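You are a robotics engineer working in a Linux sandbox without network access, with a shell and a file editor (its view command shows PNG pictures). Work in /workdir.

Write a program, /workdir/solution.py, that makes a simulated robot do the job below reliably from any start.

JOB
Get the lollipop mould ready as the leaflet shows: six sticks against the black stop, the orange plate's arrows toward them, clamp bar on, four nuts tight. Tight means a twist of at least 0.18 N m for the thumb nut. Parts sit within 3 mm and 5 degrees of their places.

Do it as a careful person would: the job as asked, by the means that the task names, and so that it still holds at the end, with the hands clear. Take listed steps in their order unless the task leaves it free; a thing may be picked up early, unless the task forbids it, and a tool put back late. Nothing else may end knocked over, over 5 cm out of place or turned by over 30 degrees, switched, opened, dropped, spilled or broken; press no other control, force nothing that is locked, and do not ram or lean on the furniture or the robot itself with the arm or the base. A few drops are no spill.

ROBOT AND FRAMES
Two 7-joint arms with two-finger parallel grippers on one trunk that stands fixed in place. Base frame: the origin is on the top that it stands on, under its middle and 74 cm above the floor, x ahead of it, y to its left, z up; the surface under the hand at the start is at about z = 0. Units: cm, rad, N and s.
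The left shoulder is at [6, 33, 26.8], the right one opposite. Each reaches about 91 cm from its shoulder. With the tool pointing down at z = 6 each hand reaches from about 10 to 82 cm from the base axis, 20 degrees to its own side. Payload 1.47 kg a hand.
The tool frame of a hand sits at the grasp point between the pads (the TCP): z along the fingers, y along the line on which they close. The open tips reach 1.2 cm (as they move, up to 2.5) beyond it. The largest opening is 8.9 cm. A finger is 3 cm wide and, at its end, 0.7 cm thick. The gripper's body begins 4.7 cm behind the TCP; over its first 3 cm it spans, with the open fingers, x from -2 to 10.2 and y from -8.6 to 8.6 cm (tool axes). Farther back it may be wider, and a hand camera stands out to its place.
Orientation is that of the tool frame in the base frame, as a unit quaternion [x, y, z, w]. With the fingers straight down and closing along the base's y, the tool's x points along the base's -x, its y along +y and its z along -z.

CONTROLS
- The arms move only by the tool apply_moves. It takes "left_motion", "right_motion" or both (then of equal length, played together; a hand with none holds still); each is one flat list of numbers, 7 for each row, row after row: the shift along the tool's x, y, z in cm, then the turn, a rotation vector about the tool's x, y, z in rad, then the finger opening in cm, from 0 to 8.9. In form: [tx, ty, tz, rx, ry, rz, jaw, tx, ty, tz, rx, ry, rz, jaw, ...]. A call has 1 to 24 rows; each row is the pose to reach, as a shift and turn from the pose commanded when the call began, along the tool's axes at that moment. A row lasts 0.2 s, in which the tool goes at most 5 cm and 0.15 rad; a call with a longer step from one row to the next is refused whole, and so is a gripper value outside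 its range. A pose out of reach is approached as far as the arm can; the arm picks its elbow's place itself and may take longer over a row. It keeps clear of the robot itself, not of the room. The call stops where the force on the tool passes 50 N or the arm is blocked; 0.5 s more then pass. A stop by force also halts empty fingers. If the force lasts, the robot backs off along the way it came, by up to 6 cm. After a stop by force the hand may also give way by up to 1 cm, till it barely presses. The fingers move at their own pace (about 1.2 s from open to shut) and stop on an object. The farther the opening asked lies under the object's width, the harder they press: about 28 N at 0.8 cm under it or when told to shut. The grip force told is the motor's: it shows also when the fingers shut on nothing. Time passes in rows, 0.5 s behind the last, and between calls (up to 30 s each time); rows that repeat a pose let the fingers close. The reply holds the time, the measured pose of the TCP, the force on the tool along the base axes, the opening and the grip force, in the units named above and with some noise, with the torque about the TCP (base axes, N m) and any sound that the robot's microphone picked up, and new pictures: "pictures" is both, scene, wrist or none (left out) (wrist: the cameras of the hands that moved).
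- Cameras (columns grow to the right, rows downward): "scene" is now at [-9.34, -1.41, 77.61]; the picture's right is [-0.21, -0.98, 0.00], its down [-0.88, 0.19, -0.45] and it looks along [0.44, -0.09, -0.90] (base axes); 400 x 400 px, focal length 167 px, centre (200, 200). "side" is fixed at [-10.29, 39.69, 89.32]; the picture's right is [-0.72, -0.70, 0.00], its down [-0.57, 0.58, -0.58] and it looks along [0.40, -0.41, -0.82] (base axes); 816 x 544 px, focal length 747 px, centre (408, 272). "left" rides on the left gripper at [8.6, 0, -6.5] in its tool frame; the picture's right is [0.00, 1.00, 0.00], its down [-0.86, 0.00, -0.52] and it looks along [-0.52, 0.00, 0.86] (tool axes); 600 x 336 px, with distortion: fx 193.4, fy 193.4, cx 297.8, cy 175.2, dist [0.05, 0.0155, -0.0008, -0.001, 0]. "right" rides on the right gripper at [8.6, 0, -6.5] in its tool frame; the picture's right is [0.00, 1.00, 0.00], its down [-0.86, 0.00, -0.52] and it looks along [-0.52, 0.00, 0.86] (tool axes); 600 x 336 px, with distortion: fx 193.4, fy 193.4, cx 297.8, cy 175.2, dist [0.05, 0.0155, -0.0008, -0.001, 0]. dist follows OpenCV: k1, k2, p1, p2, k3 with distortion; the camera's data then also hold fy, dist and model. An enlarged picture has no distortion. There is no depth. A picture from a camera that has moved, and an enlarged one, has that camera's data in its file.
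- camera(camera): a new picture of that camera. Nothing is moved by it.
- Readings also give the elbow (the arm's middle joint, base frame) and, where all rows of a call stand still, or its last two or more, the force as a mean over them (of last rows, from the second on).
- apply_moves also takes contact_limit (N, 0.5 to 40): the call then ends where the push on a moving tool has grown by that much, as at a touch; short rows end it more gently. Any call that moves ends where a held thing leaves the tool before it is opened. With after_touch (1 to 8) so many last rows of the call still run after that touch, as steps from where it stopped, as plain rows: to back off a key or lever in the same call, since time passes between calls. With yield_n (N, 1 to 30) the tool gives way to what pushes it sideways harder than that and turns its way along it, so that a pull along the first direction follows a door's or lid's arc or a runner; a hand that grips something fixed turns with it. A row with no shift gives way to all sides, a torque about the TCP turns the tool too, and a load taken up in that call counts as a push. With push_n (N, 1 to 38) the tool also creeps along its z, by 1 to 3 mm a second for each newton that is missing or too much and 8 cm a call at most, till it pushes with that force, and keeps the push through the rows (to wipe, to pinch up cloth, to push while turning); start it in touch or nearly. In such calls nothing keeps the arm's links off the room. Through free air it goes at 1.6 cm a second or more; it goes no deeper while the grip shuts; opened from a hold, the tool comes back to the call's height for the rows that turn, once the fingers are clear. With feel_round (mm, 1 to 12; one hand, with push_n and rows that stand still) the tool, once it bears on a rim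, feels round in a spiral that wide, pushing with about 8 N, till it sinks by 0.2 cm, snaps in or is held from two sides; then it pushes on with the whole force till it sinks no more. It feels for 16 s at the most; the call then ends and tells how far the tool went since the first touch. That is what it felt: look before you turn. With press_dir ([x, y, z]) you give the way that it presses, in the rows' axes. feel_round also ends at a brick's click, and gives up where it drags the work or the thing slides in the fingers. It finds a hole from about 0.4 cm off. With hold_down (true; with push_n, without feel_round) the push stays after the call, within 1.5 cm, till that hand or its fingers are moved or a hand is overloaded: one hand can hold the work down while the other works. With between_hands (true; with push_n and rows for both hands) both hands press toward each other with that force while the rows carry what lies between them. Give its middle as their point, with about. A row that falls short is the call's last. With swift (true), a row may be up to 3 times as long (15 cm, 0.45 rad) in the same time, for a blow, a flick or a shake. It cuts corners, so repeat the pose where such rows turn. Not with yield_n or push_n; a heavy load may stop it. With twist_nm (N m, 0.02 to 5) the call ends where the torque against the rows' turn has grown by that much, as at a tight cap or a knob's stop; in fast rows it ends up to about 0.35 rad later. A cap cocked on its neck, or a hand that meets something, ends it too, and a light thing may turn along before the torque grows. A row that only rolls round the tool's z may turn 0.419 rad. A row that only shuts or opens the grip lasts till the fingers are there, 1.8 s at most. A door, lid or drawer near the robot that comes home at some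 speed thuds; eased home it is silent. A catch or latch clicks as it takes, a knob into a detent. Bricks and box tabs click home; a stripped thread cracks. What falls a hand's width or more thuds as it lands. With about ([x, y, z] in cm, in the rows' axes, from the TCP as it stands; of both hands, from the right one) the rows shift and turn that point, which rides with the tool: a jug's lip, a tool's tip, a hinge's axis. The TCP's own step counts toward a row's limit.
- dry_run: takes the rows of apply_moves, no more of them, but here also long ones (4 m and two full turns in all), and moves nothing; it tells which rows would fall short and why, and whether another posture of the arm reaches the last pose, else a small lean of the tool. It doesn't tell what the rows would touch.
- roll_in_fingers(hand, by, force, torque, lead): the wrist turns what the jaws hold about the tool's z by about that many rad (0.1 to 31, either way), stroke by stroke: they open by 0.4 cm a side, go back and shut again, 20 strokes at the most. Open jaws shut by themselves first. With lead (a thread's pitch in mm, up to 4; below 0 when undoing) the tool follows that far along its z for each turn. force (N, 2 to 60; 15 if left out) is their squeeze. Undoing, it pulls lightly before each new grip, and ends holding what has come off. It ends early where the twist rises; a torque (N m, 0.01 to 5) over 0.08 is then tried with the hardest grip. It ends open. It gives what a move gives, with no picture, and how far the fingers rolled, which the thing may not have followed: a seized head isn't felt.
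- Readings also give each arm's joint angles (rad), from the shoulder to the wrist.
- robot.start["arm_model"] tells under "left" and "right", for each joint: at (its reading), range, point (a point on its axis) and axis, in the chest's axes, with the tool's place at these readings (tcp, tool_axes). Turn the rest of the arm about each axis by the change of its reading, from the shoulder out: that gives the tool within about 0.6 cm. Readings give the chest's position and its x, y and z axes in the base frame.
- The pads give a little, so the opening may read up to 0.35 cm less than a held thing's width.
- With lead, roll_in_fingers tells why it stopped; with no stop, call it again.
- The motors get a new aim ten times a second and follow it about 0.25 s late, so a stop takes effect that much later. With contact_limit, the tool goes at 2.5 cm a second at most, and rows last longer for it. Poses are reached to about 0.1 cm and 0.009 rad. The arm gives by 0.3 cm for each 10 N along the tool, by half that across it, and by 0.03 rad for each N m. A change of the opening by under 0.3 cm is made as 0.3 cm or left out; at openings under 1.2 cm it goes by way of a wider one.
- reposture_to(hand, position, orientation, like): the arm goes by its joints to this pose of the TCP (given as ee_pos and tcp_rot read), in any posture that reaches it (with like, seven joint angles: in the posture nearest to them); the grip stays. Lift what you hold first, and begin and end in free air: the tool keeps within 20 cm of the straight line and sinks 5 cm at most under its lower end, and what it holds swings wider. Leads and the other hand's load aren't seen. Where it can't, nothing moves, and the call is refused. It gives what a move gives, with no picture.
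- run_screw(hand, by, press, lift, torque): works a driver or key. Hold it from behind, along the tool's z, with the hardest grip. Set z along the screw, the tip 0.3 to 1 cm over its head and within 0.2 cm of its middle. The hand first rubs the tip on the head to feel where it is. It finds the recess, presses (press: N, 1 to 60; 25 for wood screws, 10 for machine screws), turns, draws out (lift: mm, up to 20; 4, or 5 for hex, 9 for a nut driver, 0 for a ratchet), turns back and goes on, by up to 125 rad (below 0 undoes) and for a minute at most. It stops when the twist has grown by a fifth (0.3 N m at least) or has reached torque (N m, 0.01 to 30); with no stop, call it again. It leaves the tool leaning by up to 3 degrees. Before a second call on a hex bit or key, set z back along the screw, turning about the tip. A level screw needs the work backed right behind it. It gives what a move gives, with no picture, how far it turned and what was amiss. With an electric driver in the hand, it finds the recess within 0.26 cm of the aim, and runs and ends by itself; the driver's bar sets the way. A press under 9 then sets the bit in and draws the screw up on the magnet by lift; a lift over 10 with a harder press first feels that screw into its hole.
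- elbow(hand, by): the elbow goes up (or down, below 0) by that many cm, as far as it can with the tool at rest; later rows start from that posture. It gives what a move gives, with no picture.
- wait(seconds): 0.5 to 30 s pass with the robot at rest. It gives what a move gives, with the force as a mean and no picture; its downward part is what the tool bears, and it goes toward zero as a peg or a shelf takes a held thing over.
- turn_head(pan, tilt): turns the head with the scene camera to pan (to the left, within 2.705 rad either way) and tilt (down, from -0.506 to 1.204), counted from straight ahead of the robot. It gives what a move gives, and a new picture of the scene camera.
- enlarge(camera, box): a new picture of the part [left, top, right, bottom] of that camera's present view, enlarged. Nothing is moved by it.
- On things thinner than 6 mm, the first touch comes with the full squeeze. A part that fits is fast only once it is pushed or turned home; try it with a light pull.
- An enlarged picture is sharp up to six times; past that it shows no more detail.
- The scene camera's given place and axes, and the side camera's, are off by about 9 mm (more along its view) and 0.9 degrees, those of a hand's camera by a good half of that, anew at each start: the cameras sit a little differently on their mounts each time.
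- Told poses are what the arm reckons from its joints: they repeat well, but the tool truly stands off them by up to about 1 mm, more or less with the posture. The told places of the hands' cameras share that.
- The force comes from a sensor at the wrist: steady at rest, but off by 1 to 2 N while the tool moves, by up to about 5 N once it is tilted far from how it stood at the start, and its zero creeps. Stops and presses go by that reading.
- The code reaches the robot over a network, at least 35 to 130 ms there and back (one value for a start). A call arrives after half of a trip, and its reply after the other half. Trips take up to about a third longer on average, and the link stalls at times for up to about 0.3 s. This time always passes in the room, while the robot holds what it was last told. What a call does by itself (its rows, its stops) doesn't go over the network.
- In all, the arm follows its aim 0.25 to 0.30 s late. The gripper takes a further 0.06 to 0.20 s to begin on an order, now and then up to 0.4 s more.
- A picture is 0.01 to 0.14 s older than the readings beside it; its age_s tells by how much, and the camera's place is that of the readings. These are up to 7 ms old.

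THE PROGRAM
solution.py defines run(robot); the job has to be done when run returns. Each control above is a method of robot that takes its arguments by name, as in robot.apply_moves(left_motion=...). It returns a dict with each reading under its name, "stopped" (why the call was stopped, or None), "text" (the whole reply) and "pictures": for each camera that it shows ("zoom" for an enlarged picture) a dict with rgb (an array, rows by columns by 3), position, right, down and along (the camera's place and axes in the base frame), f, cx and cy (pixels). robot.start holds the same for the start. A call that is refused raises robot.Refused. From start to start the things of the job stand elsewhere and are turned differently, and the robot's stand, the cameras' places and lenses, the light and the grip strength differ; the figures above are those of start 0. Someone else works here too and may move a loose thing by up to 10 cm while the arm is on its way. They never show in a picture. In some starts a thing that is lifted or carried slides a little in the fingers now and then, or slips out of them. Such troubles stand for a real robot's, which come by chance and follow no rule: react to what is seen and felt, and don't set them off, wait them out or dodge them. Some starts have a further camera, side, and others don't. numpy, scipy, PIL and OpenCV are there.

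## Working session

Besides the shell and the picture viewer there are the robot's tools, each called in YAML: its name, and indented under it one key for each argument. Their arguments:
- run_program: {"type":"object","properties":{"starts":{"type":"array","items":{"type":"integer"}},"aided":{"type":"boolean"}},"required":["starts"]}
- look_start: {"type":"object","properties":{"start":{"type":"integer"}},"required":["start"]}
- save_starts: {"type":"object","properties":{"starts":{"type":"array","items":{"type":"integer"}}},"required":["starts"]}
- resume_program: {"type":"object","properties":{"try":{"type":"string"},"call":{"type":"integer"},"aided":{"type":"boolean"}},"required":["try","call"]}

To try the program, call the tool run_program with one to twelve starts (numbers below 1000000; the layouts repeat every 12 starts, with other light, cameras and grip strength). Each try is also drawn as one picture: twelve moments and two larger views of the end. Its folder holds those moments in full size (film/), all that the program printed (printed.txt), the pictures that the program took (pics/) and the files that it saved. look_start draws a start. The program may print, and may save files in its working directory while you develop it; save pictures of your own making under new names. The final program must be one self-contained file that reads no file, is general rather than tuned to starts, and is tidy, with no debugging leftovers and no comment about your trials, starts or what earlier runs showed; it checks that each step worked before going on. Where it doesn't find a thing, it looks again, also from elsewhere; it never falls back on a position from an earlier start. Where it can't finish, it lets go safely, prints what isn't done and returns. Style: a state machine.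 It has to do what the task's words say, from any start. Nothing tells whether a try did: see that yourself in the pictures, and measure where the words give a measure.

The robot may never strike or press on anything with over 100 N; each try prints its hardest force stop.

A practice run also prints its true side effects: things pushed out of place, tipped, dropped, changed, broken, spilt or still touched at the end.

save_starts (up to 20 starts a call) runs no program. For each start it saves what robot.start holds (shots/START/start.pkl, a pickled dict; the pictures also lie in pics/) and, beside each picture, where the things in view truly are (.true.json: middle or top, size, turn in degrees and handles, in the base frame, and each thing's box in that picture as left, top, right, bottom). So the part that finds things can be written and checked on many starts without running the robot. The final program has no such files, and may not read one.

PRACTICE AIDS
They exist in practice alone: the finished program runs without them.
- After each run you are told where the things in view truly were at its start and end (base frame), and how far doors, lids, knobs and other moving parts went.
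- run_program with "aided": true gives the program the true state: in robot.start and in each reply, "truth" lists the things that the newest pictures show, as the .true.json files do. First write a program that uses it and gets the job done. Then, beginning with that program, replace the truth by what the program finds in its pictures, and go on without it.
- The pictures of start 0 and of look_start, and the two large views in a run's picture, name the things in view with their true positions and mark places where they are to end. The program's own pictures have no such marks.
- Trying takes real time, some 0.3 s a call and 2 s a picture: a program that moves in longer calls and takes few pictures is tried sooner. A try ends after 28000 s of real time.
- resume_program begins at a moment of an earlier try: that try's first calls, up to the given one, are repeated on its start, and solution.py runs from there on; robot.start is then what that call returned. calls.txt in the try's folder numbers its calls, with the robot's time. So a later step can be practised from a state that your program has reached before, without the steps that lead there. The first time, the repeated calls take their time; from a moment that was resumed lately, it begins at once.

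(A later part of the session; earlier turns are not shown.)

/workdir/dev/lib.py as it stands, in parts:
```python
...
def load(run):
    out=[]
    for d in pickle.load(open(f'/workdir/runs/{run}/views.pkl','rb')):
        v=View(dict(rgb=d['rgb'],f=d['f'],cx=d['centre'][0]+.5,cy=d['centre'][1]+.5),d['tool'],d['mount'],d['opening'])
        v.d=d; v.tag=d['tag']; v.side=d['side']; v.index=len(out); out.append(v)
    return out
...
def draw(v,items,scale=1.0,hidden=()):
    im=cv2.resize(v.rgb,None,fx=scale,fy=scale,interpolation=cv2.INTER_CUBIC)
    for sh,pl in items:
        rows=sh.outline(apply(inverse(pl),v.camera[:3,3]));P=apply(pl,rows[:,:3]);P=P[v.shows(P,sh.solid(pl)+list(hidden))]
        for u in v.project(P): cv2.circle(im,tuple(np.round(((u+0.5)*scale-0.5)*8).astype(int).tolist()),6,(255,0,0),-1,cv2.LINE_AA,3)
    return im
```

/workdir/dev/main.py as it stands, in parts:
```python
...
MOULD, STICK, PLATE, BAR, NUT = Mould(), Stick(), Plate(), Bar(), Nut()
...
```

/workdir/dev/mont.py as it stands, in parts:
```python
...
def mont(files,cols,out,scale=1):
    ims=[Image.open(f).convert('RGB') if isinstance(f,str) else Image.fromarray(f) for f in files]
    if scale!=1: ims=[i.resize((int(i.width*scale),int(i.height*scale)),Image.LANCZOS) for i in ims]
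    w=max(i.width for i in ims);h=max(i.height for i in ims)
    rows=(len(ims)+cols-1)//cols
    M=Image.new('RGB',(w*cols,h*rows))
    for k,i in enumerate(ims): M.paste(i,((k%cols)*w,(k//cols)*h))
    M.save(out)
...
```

```bash
cd /workdir; cat src/g_*.py
```

```text
# ----------------------------------------------------------------------------------------- job

# Places (x, y toward the hand's own side, yaw) from which a hand looks over the table.
STATIONS = [(30, 14, 0.3), (30, 42, 0.5), (24, -4, 0), (32, 24, 1.5), (30, -4, -1.4), (32, 50, 1.4)]
# Views of the mould (y on it, yaw, lean, distance) that tell where a camera sits on its hand.
CALIBRATION_VIEWS = [(0, 0, 0.3, 24), (-7, 0.9, 0, 20), (7, 1.8, 0, 20), (0, 2.8, 0.25, 20)]
# Circles on which a part that rests on its studs is moved round till its holes find them.
WIGGLES = (0.08, 0.15, 0.22, 0.3, 0.4, 0.15)
# How far a stud has to stand from an arm's base and from the mast for a hand to turn its nut.
BASE_ROOM, MAST_ROOM = 14.0, 10.5
TRIES = 7               # For each step.


class Step:
    """One part to put on: where it belongs on the mould, and where it is let go."""

    def __init__(self, name, part, place, yaw=0.0):
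        self.name, self.part, self.seat = name, part, flat(place, yaw)
        self.failures = 0


class Job:
    """A state machine: each state is a method that returns the next state."""

    def __init__(self, robot):
        self.robot = robot
        self.left, self.right = Arm(robot, "left"), Arm(robot, "right")
        self.left.other, self.right.other = self.right, self.left
        self.arm = self.left
        self.todo = [Step(f"stick {n}", STICK, (STOP_FACE + 5, y, 2.0), np.pi / 2)
                     for n, y in enumerate(SLOTS, 1)]
        self.todo += [Step(PLATE.name, PLATE, (3.9, 0, 2.0)), Step(BAR.name, BAR, (-3.9, 0, 2.3))]
        self.todo += [Step(f"nut {n}", NUT, (x, y, STUD_TOP - 0.3))
                      for n, (x, y) in enumerate(STUDS, 1)]
        self.done = []
        self.mould = None       # Its pose.
        self.slid = False       # Whether it has been slid to make room.
        self.assembly = MOULD   # Its shape, with all that has been put on.
        self.known = []         # Poses of loose parts of the kind that is needed now.
        self.astray = []        # The pose of a part that has missed its place.
        self.loose = None       # The one of them that is being fetched.
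        self.grip = None        # The tool's pose in that part's frame.
        self.holding = False
        self.threaded = False   # Whether it is a nut that has been turned on its stud.
        self.target = None      # Where the part is to go, in the base frame.

    def run(self):
        state = self.prepare
        while state:
            try:
                state = state()
            except (Trouble, self.robot.Refused) as trouble:
                if not self.todo or state == self.give_up:
                    break
                print(f"{self.step.name}: {trouble}")
                self.step.failures += 1
                state = self.recover if self.step.failures < TRIES else self.give_up
        print("Not done: " + ", ".join(step.name for step in self.todo) if self.todo
              else "The mould is ready.")

    @property
    def step(self):
        return self.todo[0]

    @property
    def part(self):
        return self.step.part

    def seat(self):
        seat = level(self.mould @ self.step.seat)
        return raised(seat, self.step.seat[2, 3] - seat[2, 3])

    # States

    def prepare(self):
        """Clears the view with both arms and finds the mould."""
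        for arm in (self.right, self.left) if self.right.tool[1, 3] < -25 else (self.left, self.right):
            arm.park()
        self.find_mould()
        return self.make_room

    def make_room(self):
        """Slides the mould a little if a stud stands too near to the robot for a hand."""
        if self.slid or self.room_round(self.mould) > 0:
            return self.find
        goal = self.roomier_place()
        arm, grip = max(((arm, grip) for arm in (self.arm, self.arm.other) for grip in MOULD.grips()),
                        key=lambda way: min(0.5, *way[0].rate([self.mould @ way[1], goal @ way[1]])[1]))
        self.take_turn(arm)
        arm.fingers(BLOCK_WIDTH + 1.2)
        arm.travel(raised(self.mould @ grip, 8), [self.mould @ grip, goal @ grip])
        self.track_mould()
        arm.move(raised(self.mould @ grip, 8), raised(self.mould @ grip, 2))
        if arm.feel(self.mould @ grip, 5, step=0.3):
            raise Trouble("the fingers met something on the way down to the mould")
        arm.fingers(BLOCK_WIDTH - 0.9)
        arm.feel(goal @ grip, 20, step=0.25)
        self.mould, self.slid = level(arm.tool @ inverse(grip)), True
        arm.fingers(BLOCK_WIDTH + 1.2)
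        arm.rise(CRUISE_HEIGHT)
        self.track_mould()
        return self.find

    def find(self):
        """Finds a loose part for this step and settles the hand and the grip for it."""
        hands = [self.right, self.left] if isinstance(self.part, Strip) else [self.left, self.right]
        wanted = sum(step.part is self.part for step in self.todo) if self.part is NUT else 1
        for arm in hands:
            if not self.known:
                self.take_turn(arm)
                self.known = self.survey(self.part, wanted)
        if not self.known:
            raise Trouble("no such part is in sight")
        arm, self.grip, index, turn = self.choose_grip(hands)
        self.loose = spun(self.known.pop(index), turn)
        self.take_turn(arm)
        return self.approach

    def approach(self):
        """Goes above the part and looks at it closely."""
        arm, part = self.arm, self.part
        arm.fingers(part.size[0] + part.room + 2 * (part is BAR))
        pick = self.loose @ self.grip
        arm.travel(raised(pick, CRUISE_HEIGHT - pick[2, 3]), [pick])
        views = arm.look_twice(part.corners(self.loose, 1.5))
        fit = best_fit(part, self.loose, part.spread(1.0, 0.4), part.spread(1.3, 1.5, 0.2), views)
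        if fit.support < 0.6 or part is PLATE and angle_between(
                PLATE.by_arrows(fit.place, views), fit.place) > 1:
            raise Trouble("it is not where it was seen")
        above_table = fit.place[2, 3] + part.bottom
        self.loose = raised(fit.place, -above_table * (above_table < 0.25))
        return self.pick

    def pick(self):
        """Takes the part and lifts it."""
        arm, part = self.arm, self.part
        pick = self.loose @ self.grip
        tips = apply(pick, [(side, 0, fingertip(part.size[0])) for side in (-1.5, 1.5)])
        pick = raised(pick, max(0, 0.08 - tips[:, 2].min()))
        arm.move(raised(pick, 5), raised(pick, part.top - part.tip_height + 0.6),
                 jaw=part.size[0] + part.room)
        if arm.feel(pick, 5, step=0.3):
            if arm.tool[2, 3] > pick[2, 3] + 0.45:
                raise Trouble("the fingers met something on the way down")
            arm.move(raised(arm.aim, 0.1))
        arm.fingers(max(0, part.size[0] - 0.9))
        if not self.has_hold():
            raise Trouble("the fingers did not get hold of it")
        x, _, z = apply(inverse(self.loose @ self.grip), arm.tool[:3, 3])
        self.grip = self.grip @ pose((x, 0, z))
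        if arm.feel(raised(arm.aim, 1.5), 7, step=0.5):
            raise Trouble("it does not come up with the fingers")
        self.holding = True
        width, length = part.size
        arm.load = [(*apply(inverse(self.grip), (0, y, 0)), width / 2)
                    for y in np.linspace(-1, 1, 5) * (length - width) / 2]
        arm.rise(CARRY_HEIGHT)
        if not self.has_hold():
            raise Trouble("it slipped out of the fingers")
        return self.carry

    def carry(self):
        """Brings the part over its place, and measures that place."""
        arm, part = self.arm, self.part
        arm.rise(CARRY_HEIGHT)
        seats = [spun(self.seat(), turn) for turn in part.turns]
        q, scores = arm.rate([seat @ self.grip for seat in seats])
        turn = part.turns[np.argmax(np.minimum(scores, 0.6) - 0.04 * np.abs(q[:, 6] - arm.q[6]))]
        put = spun(self.seat(), turn) @ self.grip
        aside = self.mould[:3, 0] * 7 * (part is PLATE)
        arm.travel(shifted(put, aside + (0, 0, max(CARRY_HEIGHT - put[2, 3], 3))), [put])
        self.measure_grip()
        before = self.mould
        self.track_mould()
        self.target = spun(self.seat(), turn)
        return self.carry if gap(before, self.mould) > 2 else self.lower

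    def lower(self):
        """Lowers the part till it rests; a stick is then slid against the stop."""
        arm, part = self.arm, self.part
        put = shifted(self.target, 0.25 * self.mould[:3, 0] * (part is STICK)) @ self.grip
        entry = 1.3 if part is STICK else STUD_TOP + 0.6 - self.step.seat[2, 3]
        arm.move(raised(put, arm.aim[2, 3] - put[2, 3]), raised(put, entry))
        arm.feel(raised(put, -0.3), 3, step=0.12 if part is NUT else 0.2)
        allowed = {STICK: 0.9, NUT: 0.15}.get(part, 0.3)
        for radius in WIGGLES * (part is not STICK):
            if arm.tool[2, 3] - put[2, 3] > allowed and self.has_hold():
                arm.wiggle(radius, 4)
        height = arm.tool[2, 3] - put[2, 3]
        if not self.has_hold():
            raise Trouble("it slipped out of the fingers")
        if height > (allowed if part is NUT else 0.9):
            raise Trouble(f"it came to rest {10 * height:.0f} mm too high")
        if part is STICK:
            arm.move(raised(arm.aim, 0.08))
            arm.feel(shifted(arm.aim, -0.8 * self.mould[:3, 0]), 2, step=0.06)
        self.let_go()
        arm.rise(CRUISE_HEIGHT)
        return self.screw if part is NUT else self.inspect

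    def screw(self):
        """Turns the nut down its stud and tightens it."""
        arm, first, sweep, posture = self.choose_sweep()
        self.take_turn(arm)
        start = flat(self.seat()[:3, 3], first) @ NUT_GRIP
        arm.fingers(NUT.size[0] + NUT.room)
        arm.travel(raised(start, CRUISE_HEIGHT - start[2, 3]), [start], posture)
        self.target[2, 3] = self.seat()[2, 3]
        driver = Driver(arm, self.check_place()[:3, 3], first, sweep)
        driver.take_hold()
        self.threaded = True
        driver.run_down()
        driver.tighten()
        arm.rise(CRUISE_HEIGHT)
        self.target[:3, 3] = *driver.foot[:2], NUT_SEAT
        return self.inspect

    def inspect(self):
        self.check_place()
        return self.next_step

    def next_step(self):
        step = self.todo.pop(0)
        self.done.append(step)
        self.threaded = False
        self.assembly = self.assembly.joined(
            step.part, raised(step.seat, self.target[2, 3] - step.seat[2, 3]))
        if not self.todo:
            return self.finish
        if self.part is not step.part:
            self.known = []
        return self.make_room

    def recover(self):
        """Starts the step again from wherever the trouble has left it."""
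        if self.holding and self.has_hold():
            return self.carry
        self.let_go()
        self.arm.rise(CRUISE_HEIGHT)
        if self.threaded:
            return self.screw
        self.known, self.astray = self.astray, []
        return self.make_room if self.mould is not None else self.prepare

    def give_up(self):
        """Sets down what is held where it came from."""
        if self.holding and self.has_hold():
            pick = self.loose @ self.grip
            self.arm.travel(raised(pick, CARRY_HEIGHT - pick[2, 3]), [pick])
            self.arm.feel(raised(pick, -2.5), 4, step=0.3)
        self.let_go()
        return self.finish

    def finish(self):
        self.arm.park()

    # Hands

    def take_turn(self, arm):
        """Makes this the working arm."""
        if arm is not self.arm:
            self.arm.park()
            self.arm = arm
        arm.mould = self.mould
        if not arm.calibrated:
            self.calibrate()

    def has_hold(self):
        return abs(self.arm.width - self.part.size[0]) < 0.3 and self.arm.jaw < self.part.size[0]

    def let_go(self):
        self.arm.fingers(max(self.arm.jaw, self.part.size[0] + (0.55 if self.part is BAR else 0.9)))
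        self.holding, self.arm.load = False, []

    def choose_grip(self, hands):
        """The arm, grip, known part and turn of it with which both pick and put are easiest."""
        part, options = self.part, []
        ways = [(index, turn) for index in range(len(self.known)) for turn in part.turns]
        for arm in hands:
            for grip in part.grips():
                cost = 0.3 * abs(lean_of(grip)) + 0.25 * (arm is not hands[0])
                if options and max(option[0] for option in options) > 0.33 - cost:
                    continue
                put = arm.rate([spun(self.seat(), turn) @ grip for turn in part.turns])[1].max()
                q, picks = arm.rate([spun(self.known[index], turn) @ grip for index, turn in ways])
                scores = np.minimum(picks, min(put, 0.4)) + 0.02 * picks - 0.015 * np.abs(q[:, 6]) - cost
                if min(picks[scores.argmax()], put) > 0.05:
                    options.append((scores.max(), arm, grip, *ways[scores.argmax()]))
        if not options:
            raise Trouble("no hand can take it to its place")
        return max(options, key=lambda option: option[0])[1:]

    def choose_sweep(self):
        """The arm, and its stretch of yaws, with which this nut is turned down soonest."""
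        self.arm.other.mould = self.mould
        options = [(arm, *sweep) for arm in (self.arm, self.arm.other)
                   for sweep in Driver.sweeps(arm, self.seat()[:3, 3])]
        if not options:
            raise Trouble("no hand has room to turn it")
        return min(options, key=lambda option: 2.6 / option[2] + (option[0] is not self.arm))

    def room_round(self, mould):
        """How much more room the studs leave than the hands need."""
        studs = apply(mould, np.c_[STUDS, np.zeros(4)])[:, :2]
        return min(np.linalg.norm(studs - place[:2], axis=1).min() - room for place, room in (
            (self.left.chain.shoulder, BASE_ROOM), (self.right.chain.shoulder, BASE_ROOM),
            (np.zeros(2), MAST_ROOM)))

    def roomier_place(self):
        """The nearest place on bare table, 4 cm away at most, with room round the studs."""
        arm, middle = self.arm, self.mould[:3, 3]
        arm.fingers(WIDE_OPEN)
        arm.travel(arm.first_good([arm.camera_at(middle, 30, yaw_of(self.mould) + turn, 0.4)
                                   for turn in (0, 0.5, -0.5, 1, -1)]))
        view = arm.look(MOULD.corners(self.mould, 8))
        rgb, _, points = view.plan(middle[:2] - 24, middle[:2] + 24, 0, 4)
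        taken = (colours(rgb)["any"] > 0.5) & view.shows(points, [MOULD.hull(self.mould, 1)])
        things = points[cv2.erode(taken.astype(np.uint8), np.ones((3, 3))) > 0]
        moves = [(x, y, turn) for x in np.arange(-4, 4.1, 0.5) for y in np.arange(-4, 4.1, 0.5)
                 for turn in np.arange(-0.24, 0.25, 0.06) if np.hypot(x, y) <= 4]
        places = [spun(shifted(self.mould, (x, y, 0)), turn) for x, y, turn in moves]
        merits = [min(self.room_round(place), 1.5) - 0.1 * np.linalg.norm([x, y, 10 * turn])
                  for place, (x, y, turn) in zip(places, moves)]
        return next((places[index] for index in np.argsort(merits)[::-1]
                     if not MOULD.covers(places[index], things, 0.8).any()), self.mould)

    # Eyes

    def survey(self, part, wanted):
        """Looks over the table, from one station after another, till enough parts are found."""
        arm, found = self.arm, []
        if not self.holding:
            arm.fingers(WIDE_OPEN)
        first = 1 if isinstance(part, Strip) else 0
        for x, y, yaw in STATIONS[first:] + STATIONS[:first]:
            views = []
            for back in (0, 6):
                arm.travel(arm.first_good([downward((x - back + out, arm.sign * (y - back), 27),
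                                                    arm.sign * (yaw + turn), 0.4)
                                           for out in (0, 5) for turn in (0, 0.5, -0.5)]))
                views.append(arm.look())
            for fit in sightings(views, part):
                place = PLATE.by_arrows(fit.place, views) if part is PLATE else fit.place
                taken = [self.mould @ step.seat for step in self.done if step.part is part]
                if all(gap(place, other) > 1.5 for other in found + taken):
                    found.append(place)
            if len(found) >= wanted:
                break
        return found

    def find_mould(self):
        mould, self.arm.mould = self.survey(MOULD, 1), None
        if not mould:
            raise Trouble("the mould is not in sight")
        self.slid = self.slid and gap(mould[0], self.mould) < 3
        self.mould = self.arm.mould = flat((*mould[0][:2, 3], 0), yaw_of(mould[0]))

    def calibrate(self):
        """Finds where the camera really sits on the hand, from several views of the mould."""
        arm, fits = self.arm, []
        arm.fingers(WIDE_OPEN)
        for y, yaw, lean, distance in CALIBRATION_VIEWS:
            arm.travel(arm.first_good([
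                arm.camera_at(apply(self.mould, (0, arm.sign * y + aside, 2)), distance + more,
                              yaw_of(self.mould) + arm.sign * (yaw + turn), lean)
                for more in (0, 4) for aside in (0, -5, 5) for turn in (0, 0.3, -0.3)]))
            view = arm.look(MOULD.corners(self.mould, 1.5))
            fit = Fit(self.assembly, self.mould, (1.6, 1.6, 1.3, 0.015, 0.015, 0.05), [view])
            if fit.support > 0.6:
                fits.append(fit)
                arm.mount, self.mould, error = true_mount(fits, arm.told_mount)
        if len(fits) < 3 or error > 0.0015:
            arm.mount = arm.told_mount
            self.find_mould()
            raise Trouble("the views of the mould do not agree")
        arm.calibrated = True

    def track_mould(self):
        """Measures the mould anew from where the hand is; looks for it if it is not there."""
        arm = self.arm
        hidden = [self.part.hull(arm.tool @ inverse(self.grip))] if self.holding else []
        fit = best_fit(self.assembly, level(self.mould), (0.3, 0.3, 0.15, 0.002, 0.002, 0.015),
                       (1.8, 1.8, 0.2, 0.002, 0.002, 0.1),
                       [arm.look(MOULD.corners(self.mould, 1))], hidden)
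        if fit.support < 0.5:
            self.find_mould()
            raise Trouble("the mould was not where it had been")
        self.mould = arm.mould = fit.place

    def measure_grip(self):
        """Measures how the part lies in the fingers.

        The pads hold it midway between them, so an offset to the side is the camera's.
        """
        arm, part = self.arm, self.part
        guess = arm.tool @ inverse(self.grip)
        views = [arm.look([point for point in part.corners(guess, 0.5)
                           if apply(inverse(arm.tool), point)[0] > -7])]
        if part is STICK:
            fit = Fit(part, guess, (0.2, 0, 0, 0, 0, 0.01), views)
        else:
            fit = best_fit(part, guess, np.minimum(part.spread(0.5, 0.01), (0.2, 0.5, 1, 0, 0, 0.01)),
                           np.minimum(part.spread(1.5, 0.5, 0.15), (0.3, 1.5, 1, 1, 0, 0.02)), views)
        if not self.has_hold():
            raise Trouble("it slipped out of the fingers")
        if fit.support > 0.5:
            grip = inverse(fit.place) @ arm.tool
            arm.mount = shifted(arm.mount, (0, grip[0, 3] * grip[0, 1], 0))
            self.grip = shifted(grip, (-grip[0, 3], 0, 0))

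    def check_place(self):
        """Makes sure that the part sits where it belongs, and returns its pose.

        A part that is down on its studs is in place even if it has dragged the mould a little.
        """
        part, seat = self.part, self.target
        views = self.arm.look_twice(part.corners(seat, 1.5))
        fit = best_fit(part, seat, part.spread(0.4, 0.3), part.spread(1.2, 1.5, 0.15), views,
                       self.assembly.solid(self.mould))
        if fit.support < 0.5:
            raise Trouble("it is not to be seen in its place")
        miss = part.corners(fit.place) - part.corners(seat)
        if np.abs(miss[:, :2]).max() > (0.22 if part is STICK else 0.7) or miss[:, 2].max() > 0.25:
            self.astray = [fit.place]
            raise Trouble("it does not sit right")
        return fit.place


def run(robot):
    Job(robot).run()
```

```bash
cd /workdir; cat dev/hooks.py dev/mk.sh dev/t_dev.py dev/lib.py dev/tr.sh dev/ed.py dev/mont.py; ls runs | tail -20; ls runs/016_start24 | head -30
```

```text
# ======== development hooks ========
import pickle, time, os, traceback
np.set_printoptions(precision=2, suppress=True, linewidth=200)
VIEWS=[]; NOW={'t':0,'truth':None,'tag':''}
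def note(*a): print('   #',*a,file=NOW['spy'].f,flush=True)
def ps(T): return f"{np.round(T[:3,3],2).tolist()} y{np.degrees(yaw_of(T)):.1f} p{T[2,1]:.3f} r{T[2,0]:.3f}"
class Spy:
    def __init__(s,r): s.r=r; s.start=r.start; s.Refused=r.Refused; s.f=open('trace.txt','w'); s.n=0; NOW['truth']=r.start.get('truth'); NOW['spy']=s
    def __getattr__(s,k):
        def call(**kw):
            t=time.time()
            try: rep=getattr(s.r,k)(**kw)
            except s.r.Refused as e:
                print('REFUSED',k,str(e)[:200],file=s.f,flush=True); raise
            s.n+=1
            if 'time' in rep: NOW['t']=rep['time']
            if rep.get('truth'): NOW['truth']=rep['truth']
            h=kw.get('hand') or ('left' if 'left_motion' in kw else 'right' if 'right_motion' in kw else None)
            o=f"{s.n} {NOW['t']:.1f} {k[:5]} "
            if k=='dry_run': o+=rep['text'].replace('\n',' ')[:200]
            elif h:
                T=pose(rep[h+'_ee_pos'],Rotation.from_quat(rep[h+'_tcp_rot']).as_rotvec())
                o+=f"{h[0].upper()}{len(kw.get(h+'_motion',[]))//7} {rep[h+'_ee_pos']} y{np.degrees(yaw_of(T)):.1f} l{lean_of(T):.2f} w{rep[h+'_grip_width']} g{rep[h+'_grip_force']} F{rep[h+'_contact_force']} T{rep[h+'_wrist_torque']} q{np.round(rep[h+'_joint angles'],1).tolist()} ".replace(', ',',')+rep['text'].split('head pan')[-1].partition('\n')[2].replace('\n',' ')[:200]
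            elif k=='wait': return rep
            elif k=='enlarge': o+=f"{kw['box']} view{len(VIEWS)}"
            print(o,file=s.f,flush=True)
            return rep
        return call
_look=Arm.look
def look(self,*a,**k):
    v=_look(self,*a,**k)
    VIEWS.append(dict(tag=NOW['tag'],side=self.side,t=NOW['t'],truth=NOW['truth'],rgb=v.rgb,f=v.focal,centre=v.centre,tool=v.tool.copy(),mount=v.mount.copy(),told=self.told_mount,opening=v.opening,fits=[])); v.index=len(VIEWS)-1
    return v
Arm.look=look
_fit=Fit.__init__
def fit_init(self,shape,guess,spread,views,hidden_by=()):
    _fit(self,shape,guess,spread,views,hidden_by)
    name=getattr(shape,'name','assembly')
    if not NOW['tag'].endswith('survey'): note('fit',name,[v.index for v in views],f'sup {self.support:.2f}',ps(self.place),'d',np.round(self.change*(10,10,10,1e3,1e3,1e3),1).tolist())
    for v in views: VIEWS[v.index]['fits'].append(dict(name=name,guess=guess,place=self.place,spread=spread,support=self.support,hidden=list(hidden_by),shape=(shape.edges,shape.rods,shape.boxes) if name=='assembly' else None,views=[w.index for w in views]))
Fit.__init__=fit_init
def dump(): pickle.dump(VIEWS,open('views.pkl','wb'))
def truth_near(frame,place,part):
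    key={STICK:'lollipop stick',PLATE:'top plate',BAR:'clamp bar',NUT:'thumb nut'}[part]
    T=[t for t in NOW['truth'] or [] if key in t['name']]
    if not T: return None
    t=min(T,key=lambda t:np.linalg.norm(t['centre']-place[:3,3]))
    return apply(inverse(frame),np.array(t['centre'])-(0,0,part.middle)).round(2).tolist(),t['yaw']
def save(J,name):
    d=dict(state=name,arm=J.arm.side,todo=len(J.todo),job={k:getattr(J,k) for k in 'mould known loose grip holding target slid threaded'.split()},
      assembly=(J.assembly.edges,J.assembly.rods,J.assembly.boxes),start={k:J.robot.start[k] for k in('arm_model','chest position')},
      arms={a.side:{k:(getattr(a,k) if k!='lens' else a.lens) for k in 'jaw resting mould load lens told_mount mount calibrated'.split()} for a in(J.left,J.right)})
    pickle.dump(d,open(f"state_{NOW['spy'].n}.pkl",'wb'))
def restore(robot,path):
    d=pickle.load(open(path,'rb')); st=dict(robot.start); st.update(d['start']); st['pictures']={s:d['arms'][s]['lens'] for s in d['arms']}
    spy=Spy(robot); spy.start=st; spy.n=int(path.split('_')[-1][:-4])
    if 'left_ee_pos' not in st: st.update({k:v for k,v in robot.wait(seconds=0.5).items() if k!='pictures'}); spy.n+=1
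    J=Job(spy)
    for k,v in d['job'].items(): setattr(J,k,v)
    for a in(J.left,J.right):
        for k,v in d['arms'][a.side].items(): setattr(a,k,v)
    J.arm=getattr(J,d['arm']); J.done,J.todo=J.todo[:-d['todo']],J.todo[-d['todo']:]
    J.assembly=Shape([d['assembly'][0]],*d['assembly'][1:]); J.prepare=getattr(J,d['state'])
    return J
RESUME=None
def _wrap(name):
    f=getattr(Job,name)
    def g(self,*a,**k):
        NOW['tag']=(self.step.name if self.todo else '')+':'+name
        if name!='make_room': print('==',NOW['tag'],f"t={NOW['t']:.0f} call={NOW['spy'].n}",file=NOW['spy'].f,flush=True)
        if name in('find','screw','carry','make_room'): save(self,name)
        try: r=f(self,*a,**k)
        except Trouble as e: note('TROUBLE',name,e); raise
        if name=='roomier_place': note('room',ps(self.mould),self.room_round(self.mould),'->',ps(r),self.room_round(r))
        if name=='survey': note('found',[ps(p) for p in r])
        if name=='calibrate': d=inverse(self.arm.told_mount)@self.arm.mount; note('mount',d[:3,3],turn_of(d)*1e3,ps(self.mould))
        if name=='measure_grip': note('part in tool',ps(inverse(self.grip)),'true',truth_near(self.arm.tool,self.arm.tool@inverse(self.grip),self.part))
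        if name=='track_mould' and self.holding: note('grip',inverse(self.grip)[:3,3].round(2).tolist(),'true',truth_near(self.arm.tool,self.arm.tool@inverse(self.grip),self.part))
        if name=='approach': note('true',truth_near(self.loose,self.loose,self.part))
        if name=='check_place': note('true',truth_near(self.target,self.target,self.part))
        if name=='choose_sweep': note('sweep',r[0].side,np.round(r[1:3],2))
        if name=='next_step' and STOP_AFTER and self.done[-1].name==STOP_AFTER: return None
        return r
    g.__name__=name
    setattr(Job,name,g)
STOP_AFTER=None
for _n in 'prepare find approach pick carry lower make_room check_place roomier_place inspect screw next_step recover give_up finish survey calibrate track_mould measure_grip choose_sweep'.split(): _wrap(_n)
def run(robot):
    t0=time.time()
    try: (restore(robot,RESUME) if RESUME else Job(Spy(robot))).run()
    except Exception: traceback.print_exc()
    finally: dump()
    print(f"sim {NOW['t']:.0f}s real {time.time()-t0:.0f}s")
#!/bin/bash
cd /workdir; cat src/[a-z]_*.py > dev/main.py
if [ -n "$1" ]; then cat dev/main.py dev/hooks.py dev/$1.py > solution.py; else cp dev/main.py solution.py; fi
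python3 -m py_compile solution.py; wc -l dev/main.py; date
TRIES=3
import sys,pickle,glob,time,os
sys.path[:0]=['/workdir/dev']
exec(''.join(open(f).read() for f in sorted(glob.glob('/workdir/src/[a-z]_*.py'))))
from mont import mont
np.set_printoptions(precision=3,suppress=True,linewidth=200)
def load(run):
    out=[]
    for d in pickle.load(open(f'/workdir/runs/{run}/views.pkl','rb')):
        v=View(dict(rgb=d['rgb'],f=d['f'],cx=d['centre'][0]+.5,cy=d['centre'][1]+.5),d['tool'],d['mount'],d['opening'])
        v.d=d; v.tag=d['tag']; v.side=d['side']; v.index=len(out); out.append(v)
    return out
def tpose(t,z=0): return flat(t['centre'][:2]+[z],np.radians(t['yaw']+90))
def draw(v,items,scale=1.0,hidden=()):
    im=cv2.resize(v.rgb,None,fx=scale,fy=scale,interpolation=cv2.INTER_CUBIC)
    for sh,pl in items:
        rows=sh.outline(apply(inverse(pl),v.camera[:3,3]));P=apply(pl,rows[:,:3]);P=P[v.shows(P,sh.solid(pl)+list(hidden))]
        for u in v.project(P): cv2.circle(im,tuple(np.round(((u+0.5)*scale-0.5)*8).astype(int).tolist()),6,(255,0,0),-1,cv2.LINE_AA,3)
    return im
#!/bin/bash
# tr.sh run from-pattern nlines
sed -n "/$2/,\$p" /workdir/runs/$1/trace.txt | grep -v "dry_r every\|enlar" | sed 's/ q\[[^]]*\]//; s/stopped in row \([0-9]*\) ([a-z]* hand):/STOP\1/; s/the force on the tool changed.*/force/; s/; the commanded.*//; s/ apply / /; s/ p-\?0.000 r-\?0.000//' | cut -c1-${4:-170} | head -${3:-40}
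def sub(f,a,b):
    f='/workdir/src/'+f if '/' not in f else f
    s=open(f).read(); assert s.count(a)==1,(f,a,s.count(a)); open(f,'w').write(s.replace(a,b))
def between(f,a,b,new):
    f='/workdir/src/'+f if '/' not in f else f
    s=open(f).read(); assert s.count(a)==1,(f,a,s.count(a)); i=s.index(a); j=s.index(b,i+1) if b else len(s); open(f,'w').write(s[:i]+new+s[j:])
import sys
from PIL import Image
import numpy as np
def mont(files,cols,out,scale=1):
    ims=[Image.open(f).convert('RGB') if isinstance(f,str) else Image.fromarray(f) for f in files]
    if scale!=1: ims=[i.resize((int(i.width*scale),int(i.height*scale)),Image.LANCZOS) for i in ims]
    w=max(i.width for i in ims);h=max(i.height for i in ims)
    rows=(len(ims)+cols-1)//cols
    M=Image.new('RGB',(w*cols,h*rows))
    for k,i in enumerate(ims): M.paste(i,((k%cols)*w,(k//cols)*h))
    M.save(out)
if __name__=='__main__':
    mont(sys.argv[3:],int(sys.argv[2]),sys.argv[1])
010_start31
010_start34
011_start24
011_start27
011_start31
011_start34
012_start0
013_start24
013_start27
013_start31
013_start34
014_start24
014_start27
014_start31
014_start34
015_start27
016_start24
016_start27
016_start28
016_start34
calls.txt
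film
film.png
pics
printed.txt
solution.py
state_101.pkl
state_11.pkl
state_117.pkl
state_129.pkl
state_145.pkl
state_157.pkl
state_173.pkl
state_185.pkl
state_201.pkl
state_216.pkl
state_45.pkl
state_61.pkl
state_73.pkl
state_89.pkl
trace.txt
views.pkl
```

View /workdir/start0/pics/000_side.png

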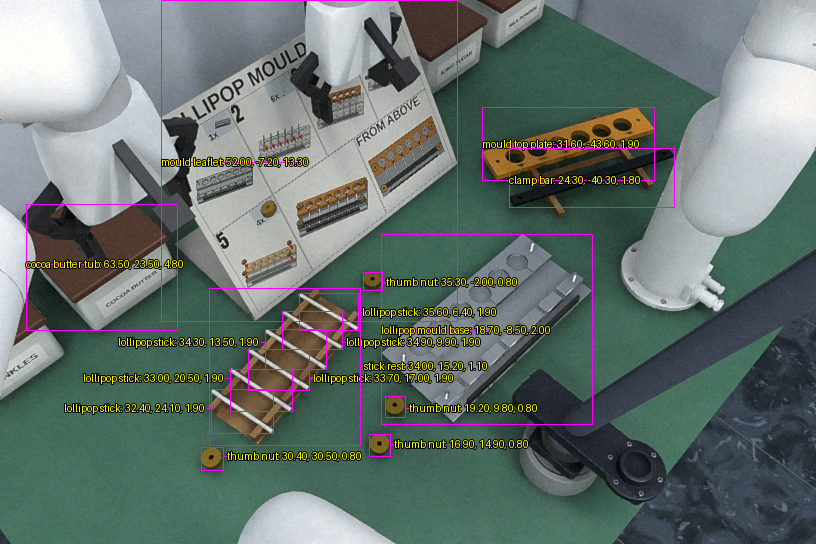

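```bash
cd /workdir; cat runs/016_start24/printed.txt; dev/tr.sh 016_start24 '== stick 6:find' 90 200
```

```text
stick 6: it does not sit right
stick 6: the fingers did not get hold of it
stick 6: the fingers did not get hold of it
Not done: stick 6, orange plate, clamp bar, nut 1, nut 2, nut 3, nut 4
sim 279s real 219s
== stick 6:find t=196 call=173
== stick 6:approach t=196 call=173
174 196.9 L1 [18.01,2.56,12.01] y-1.3 l0.00 w2.01 g0.2 F[-0.4,-0.4,0.1] T[0.07,-0.05,0.02] 
175 198.8 repos L0 [34.94,9.91,11.99] y10.0 l0.00 w2.01 g0.1 F[-0.5,-0.5,0.3] T[0.09,-0.06,0.02] 
178 201.7 L2 [34.19,14.93,11.98] y10.0 l0.00 w2.01 g0.0 F[-0.4,-0.4,0.2] T[0.08,-0.05,0.01] 
   # fit stick [38, 39] sup 0.73 [36.07, 10.47, 2.0] y-80.1 d [-2.7, 10.9, 1.3, -0.0, -0.0, -3.6]
   # fit stick [38, 39] sup 0.73 [36.1, 10.47, 2.0] y-80.1 p-0.002 r0.000 d [-2.7, 11.1, 1.2, -2.0, -0.0, -3.9]
   # true ([0.06, -1.2, -0.1], -80.0)
== stick 6:pick t=203 call=180
181 204.0 L3 [36.21,10.52,5.34] y9.9 l0.00 w2.01 g0.1 F[-0.8,-0.4,0.0] T[0.08,-0.09,0.01] 
182 205.6 L5 [36.2,10.55,3.97] y10.0 l0.00 w2.01 g0.0 F[-0.3,-0.5,0.1] T[0.07,-0.04,0.02] 
183 207.0 L1 [36.2,10.55,3.97] y10.0 l0.00 w0.49 g22.0 F[-0.4,-0.6,0.4] T[0.06,-0.06,0.03] 
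184 208.4 L4 [36.26,10.54,5.45] y10.0 l0.00 w0.49 g21.8 F[-0.4,-0.1,0.1] T[0.03,-0.06,0.01] 
185 209.2 L1 [36.16,10.55,8.61] y9.9 l0.00 w0.49 g22.6 F[-0.4,-0.5,0.1] T[0.08,-0.04,0.01] 
== stick 6:carry t=209 call=185
187 210.8 L5 [18.2,1.66,8.61] y-1.4 l0.00 w0.49 g21.9 F[-0.3,-0.6,0.1] T[0.11,-0.05,0.01] 
== stick 6:measure_grip t=211 call=187
   # fit stick [40] sup 0.29 [18.06, 1.67, 6.64] y-91.6 p-0.000 r-0.006 d [0.0, -0.0, -0.0, 0.0, 0.0, -3.3]
   # part in tool [0.14, -0.0, 1.97] y90.0 true ([1.36, -0.01, 2.0], -91.0)
== stick 6:track_mould t=212 call=189
   # fit assembly [41] sup 0.80 [18.58, -8.46, 0.02] y-1.5 p0.001 r-0.000 d [-0.2, -0.3, -0.0, 0.7, 0.5, -0.4]
   # fit assembly [41] sup 0.80 [18.58, -8.46, 0.02] y-1.5 p0.001 r-0.000 d [-0.2, -0.3, -0.0, 0.7, 0.5, -0.4]
   # grip [0.14, -0.0, 1.97] true ([1.36, -0.01, 2.0], -91.0)
== stick 6:lower t=212 call=190
191 213.4 L2 [18.4,1.59,5.21] y-1.4 l0.00 w0.49 g22.1 F[-0.5,-0.6,0.1] T[0.1,-0.07,0.01] 
192 214.9 L8 [18.4,1.5,4.73] y-1.3 l0.00 w0.49 g22.1 F[-0.3,-0.5,0.4] T[0.08,-0.04,0.02] STOP5 force
193 215.7 L1 [18.41,1.52,4.83] y-1.3 l0.00 w0.49 g22.6 F[-0.4,-0.3,0.3] T[0.06,-0.05,0.01] 
194 219.1 L14 [17.65,1.54,4.8] y-1.4 l0.00 w0.49 g22.4 F[-0.2,-0.3,0.0] T[0.06,-0.02,0.01] 
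195 220.2 L1 [17.66,1.54,4.79] y-1.4 l0.00 w1.39 g0.2 F[-0.2,-0.3,0.0] T[0.05,-0.03,0.01] 
196 221.2 L2 [17.59,1.55,12.07] y-1.4 l-0.00 w1.39 g0.0 F[-0.2,-0.3,0.2] T[0.05,-0.02,0.0] 
== stick 6:inspect t=221 call=196
== stick 6:check_place t=221 call=196
199 223.3 L2 [17.7,6.61,11.97] y-1.4 l0.00 w1.39 g0.0 F[-0.4,-0.6,0.1] T[0.1,-0.05,0.01] 
   # fit stick [42, 43] sup 0.55 [17.95, 1.57, 2.53] y-90.3 d [-0.1, -0.0, 5.3, -0.0, 0.0, 21.9]
   # fit stick [42, 43] sup 0.56 [19.05, 1.52, 2.34] y-91.0 p-0.056 r-0.000 d [0.1, 10.9, 3.4, -55.8, -0.0, 8.7]
   # TROUBLE check_place it does not sit right
   # TROUBLE inspect it does not sit right
== stick 6:recover t=224 call=201
== stick 6:find t=224 call=201
== stick 6:approach t=224 call=201
202 225.5 L1 [17.71,6.56,11.98] y-1.3 l0.00 w2.01 g0.0 F[-0.1,-0.5,0.1] T[0.09,-0.01,0.02] 
204 228.6 L12 [17.9,4.05,11.98] y89.0 l-0.00 w2.01 g0.1 F[-0.2,-0.4,0.2] T[0.07,-0.02,0.01] 
205 231.5 L12 [17.97,1.54,12.03] y179.5 l0.00 w2.01 g0.2 F[-0.3,-0.2,0.4] T[0.05,-0.03,0.01] 
208 234.4 L2 [17.89,-3.36,11.93] y179.4 l0.00 w2.01 g0.1 F[-0.2,-0.3,0.3] T[0.06,-0.04,0.02] 
   # fit stick [44, 45] sup 0.63 [16.52, 1.68, 2.81] y88.3 d [0.9, 14.3, 2.9, 0.0, 0.0, -25.4]
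   # fit stick [44, 45] sup 0.87 [16.44, 1.68, 2.48] y88.2 p0.081 r-0.001 d [1.0, 15.1, -0.5, 81.5, -0.0, -26.0]
   # true ([-0.19, 0.13, -0.09], -90.0)
== stick 6:pick t=235 call=210
211 236.8 L3 [16.63,1.76,5.76] y178.2 l-0.08 w2.01 g0.2 F[-0.2,-0.5,0.2] T[0.08,-0.03,0.01] 
212 238.5 L5 [16.64,1.77,4.77] y178.2 l-0.08 w1.95 g0.0 F[-0.4,0.2,1.5] T[0.08,-0.05,0.0] STOP5 force
213 239.3 L1 [16.63,1.73,4.86] y178.2 l-0.07 w2.01 g0.0 F[-0.2,-0.2,0.2] T[0.04,-0.02,0.01] 
214 240.7 L1 [16.71,1.65,5.06] y178.3 l-0.08 w0.0 g19.8 F[0.1,0.9,6.4] T[0.05,0.06,-0.01] 
   # TROUBLE pick the fingers did not get hold of it
== stick 6:recover t=241 call=214
215 243.1 L1 [16.72,1.64,5.09] y178.2 l-0.08 w1.39 g0.1 F[-0.1,-0.3,0.4] T[0.06,-0.01,0.0] 
216 244.0 L2 [16.63,1.71,12.01] y178.2 l-0.07 w1.39 g0.1 F[-0.3,-0.4,0.5] T[0.08,-0.04,-0.01] 
== stick 6:find t=244 call=216
== stick 6:survey t=244 call=216
217 246.0 L1 [16.64,1.7,11.99] y178.2 l-0.07 w8.88 g0.0 F[-0.3,-0.4,0.2] T[0.06,-0.03,-0.01] 
218 250.3 repos L0 [30.04,14.05,27.01] y17.2 l0.40 w8.88 g0.1 F[-0.2,-0.4,0.3] T[0.09,-0.04,-0.02] 
222 252.5 L2 [23.89,7.91,27.02] y17.3 l0.40 w8.88 g0.1 F[-0.2,0.0,0.5] T[0.03,-0.03,0.0] 
   # found ['[16.26, 1.78, 2.26] y86.2']
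== stick 6:approach t=254 call=224
225 257.6 L1 [23.95,7.94,27.01] y17.3 l0.40 w2.01 g0.0 F[-0.2,0.1,0.7] T[0.03,-0.05,0.0] 
226 262.2 repos L0 [16.27,1.79,11.96] y176.1 l0.00 w2.01 g0.0 F[-0.3,-0.2,0.6] T[0.04,-0.04,0.01] 
229 264.3 L2 [15.93,-3.2,11.97] y176.0 l0.00 w2.01 g0.0 F[-0.3,-0.1,0.5] T[0.02,-0.03,0.01] 
   # fit stick [48, 49] sup 0.68 [16.54, 1.9, 2.82] y85.2 d [1.4, -2.6, 5.5, 0.0, 0.0, -17.4]
   # fit stick [48, 49] sup 0.79 [16.5, 1.92, 2.51] y85.4 p0.071 r-0.000 d [1.6, -2.3, 2.5, 71.5, 0.0, -13.7]
   # true ([-0.13, 0.08, -0.12], -93.0)
== stick 6:pick t=265 call=231
232 266.6 L3 [16.64,1.9,5.93] y175.4 l-0.07 w2.01 g0.1 F[-0.3,0.2,0.7] T[-0.02,-0.05,0.01] 
233 268.4 L5 [16.61,1.85,4.76] y175.4 l-0.07 w2.01 g0.1 F[-0.3,0.3,1.4] T[0.03,-0.06,0.01] STOP5 force
234 269.2 L1 [16.58,1.87,4.86] y175.4 l-0.07 w2.01 g0.1 F[-0.4,-0.2,0.6] T[0.03,-0.06,0.01] 
235 270.8 L1 [16.64,1.75,5.07] y175.4 l-0.07 w0.0 g17.8 F[-0.8,-0.2,4.7] T[0.04,-0.05,0.01] 
   # TROUBLE pick the fingers did not get hold of it
== stick 6:give_up t=271 call=235
236 272.4 L1 [16.64,1.74,5.09] y175.4 l-0.07 w1.39 g0.1 F[-0.6,-0.3,0.5] T[0.05,-0.08,0.01] 
== stick 6:finish t=272 call=236
237 273.3 L2 [16.59,1.97,12.01] y175.4 l-0.07 w1.39 g0.1 F[-0.5,0.0,0.4] T[-0.01,-0.06,0.0] 
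238 275.4 repos L0 [38.46,29.64,24.87] y-170.8 l-0.01 w1.39 g0.2 F[-0.7,-0.4,0.4] T[0.06,-0.1,0.0] 
239 278.8 repos L0 [37.97,65.24,16.14] y-162.9 l0.06 w1.39 g0.0 F[-0.4,-0.1,0.5] T[0.02,-0.05,0.02] 
```

```bash
cd /workdir/dev; cat > x2.py <<'E'
from lib import *
V=load('016_start24')
ims=[]
for i in (38,39):
    f=V[i].d['fits'][0]; ims.append(draw(V[i],[(STICK,f['place'])],0.8))
f=V[40].d['fits'][0]; ims.append(draw(V[40],[(STICK,f['place'])],0.8))
f=V[34].d['fits'][0]; ims.append(draw(V[34],[(STICK,f['place'])],0.8))
print([ (v.index,v.tag,v.rgb.shape) for v in V[30:42]])
mont(ims,2,'m1.png')
E
python3 x2.py
```

```text
[(30, 'stick 4:check_place', (332, 600, 3)), (31, 'stick 4:check_place', (332, 600, 3)), (32, 'stick 5:approach', (332, 600, 3)), (33, 'stick 5:approach', (332, 600, 3)), (34, 'stick 5:measure_grip', (332, 600, 3)), (35, 'stick 5:track_mould', (332, 600, 3)), (36, 'stick 5:check_place', (332, 600, 3)), (37, 'stick 5:check_place', (332, 600, 3)), (38, 'stick 6:approach', (332, 600, 3)), (39, 'stick 6:approach', (332, 600, 3)), (40, 'stick 6:measure_grip', (332, 600, 3)), (41, 'stick 6:track_mould', (332, 600, 3))]
```

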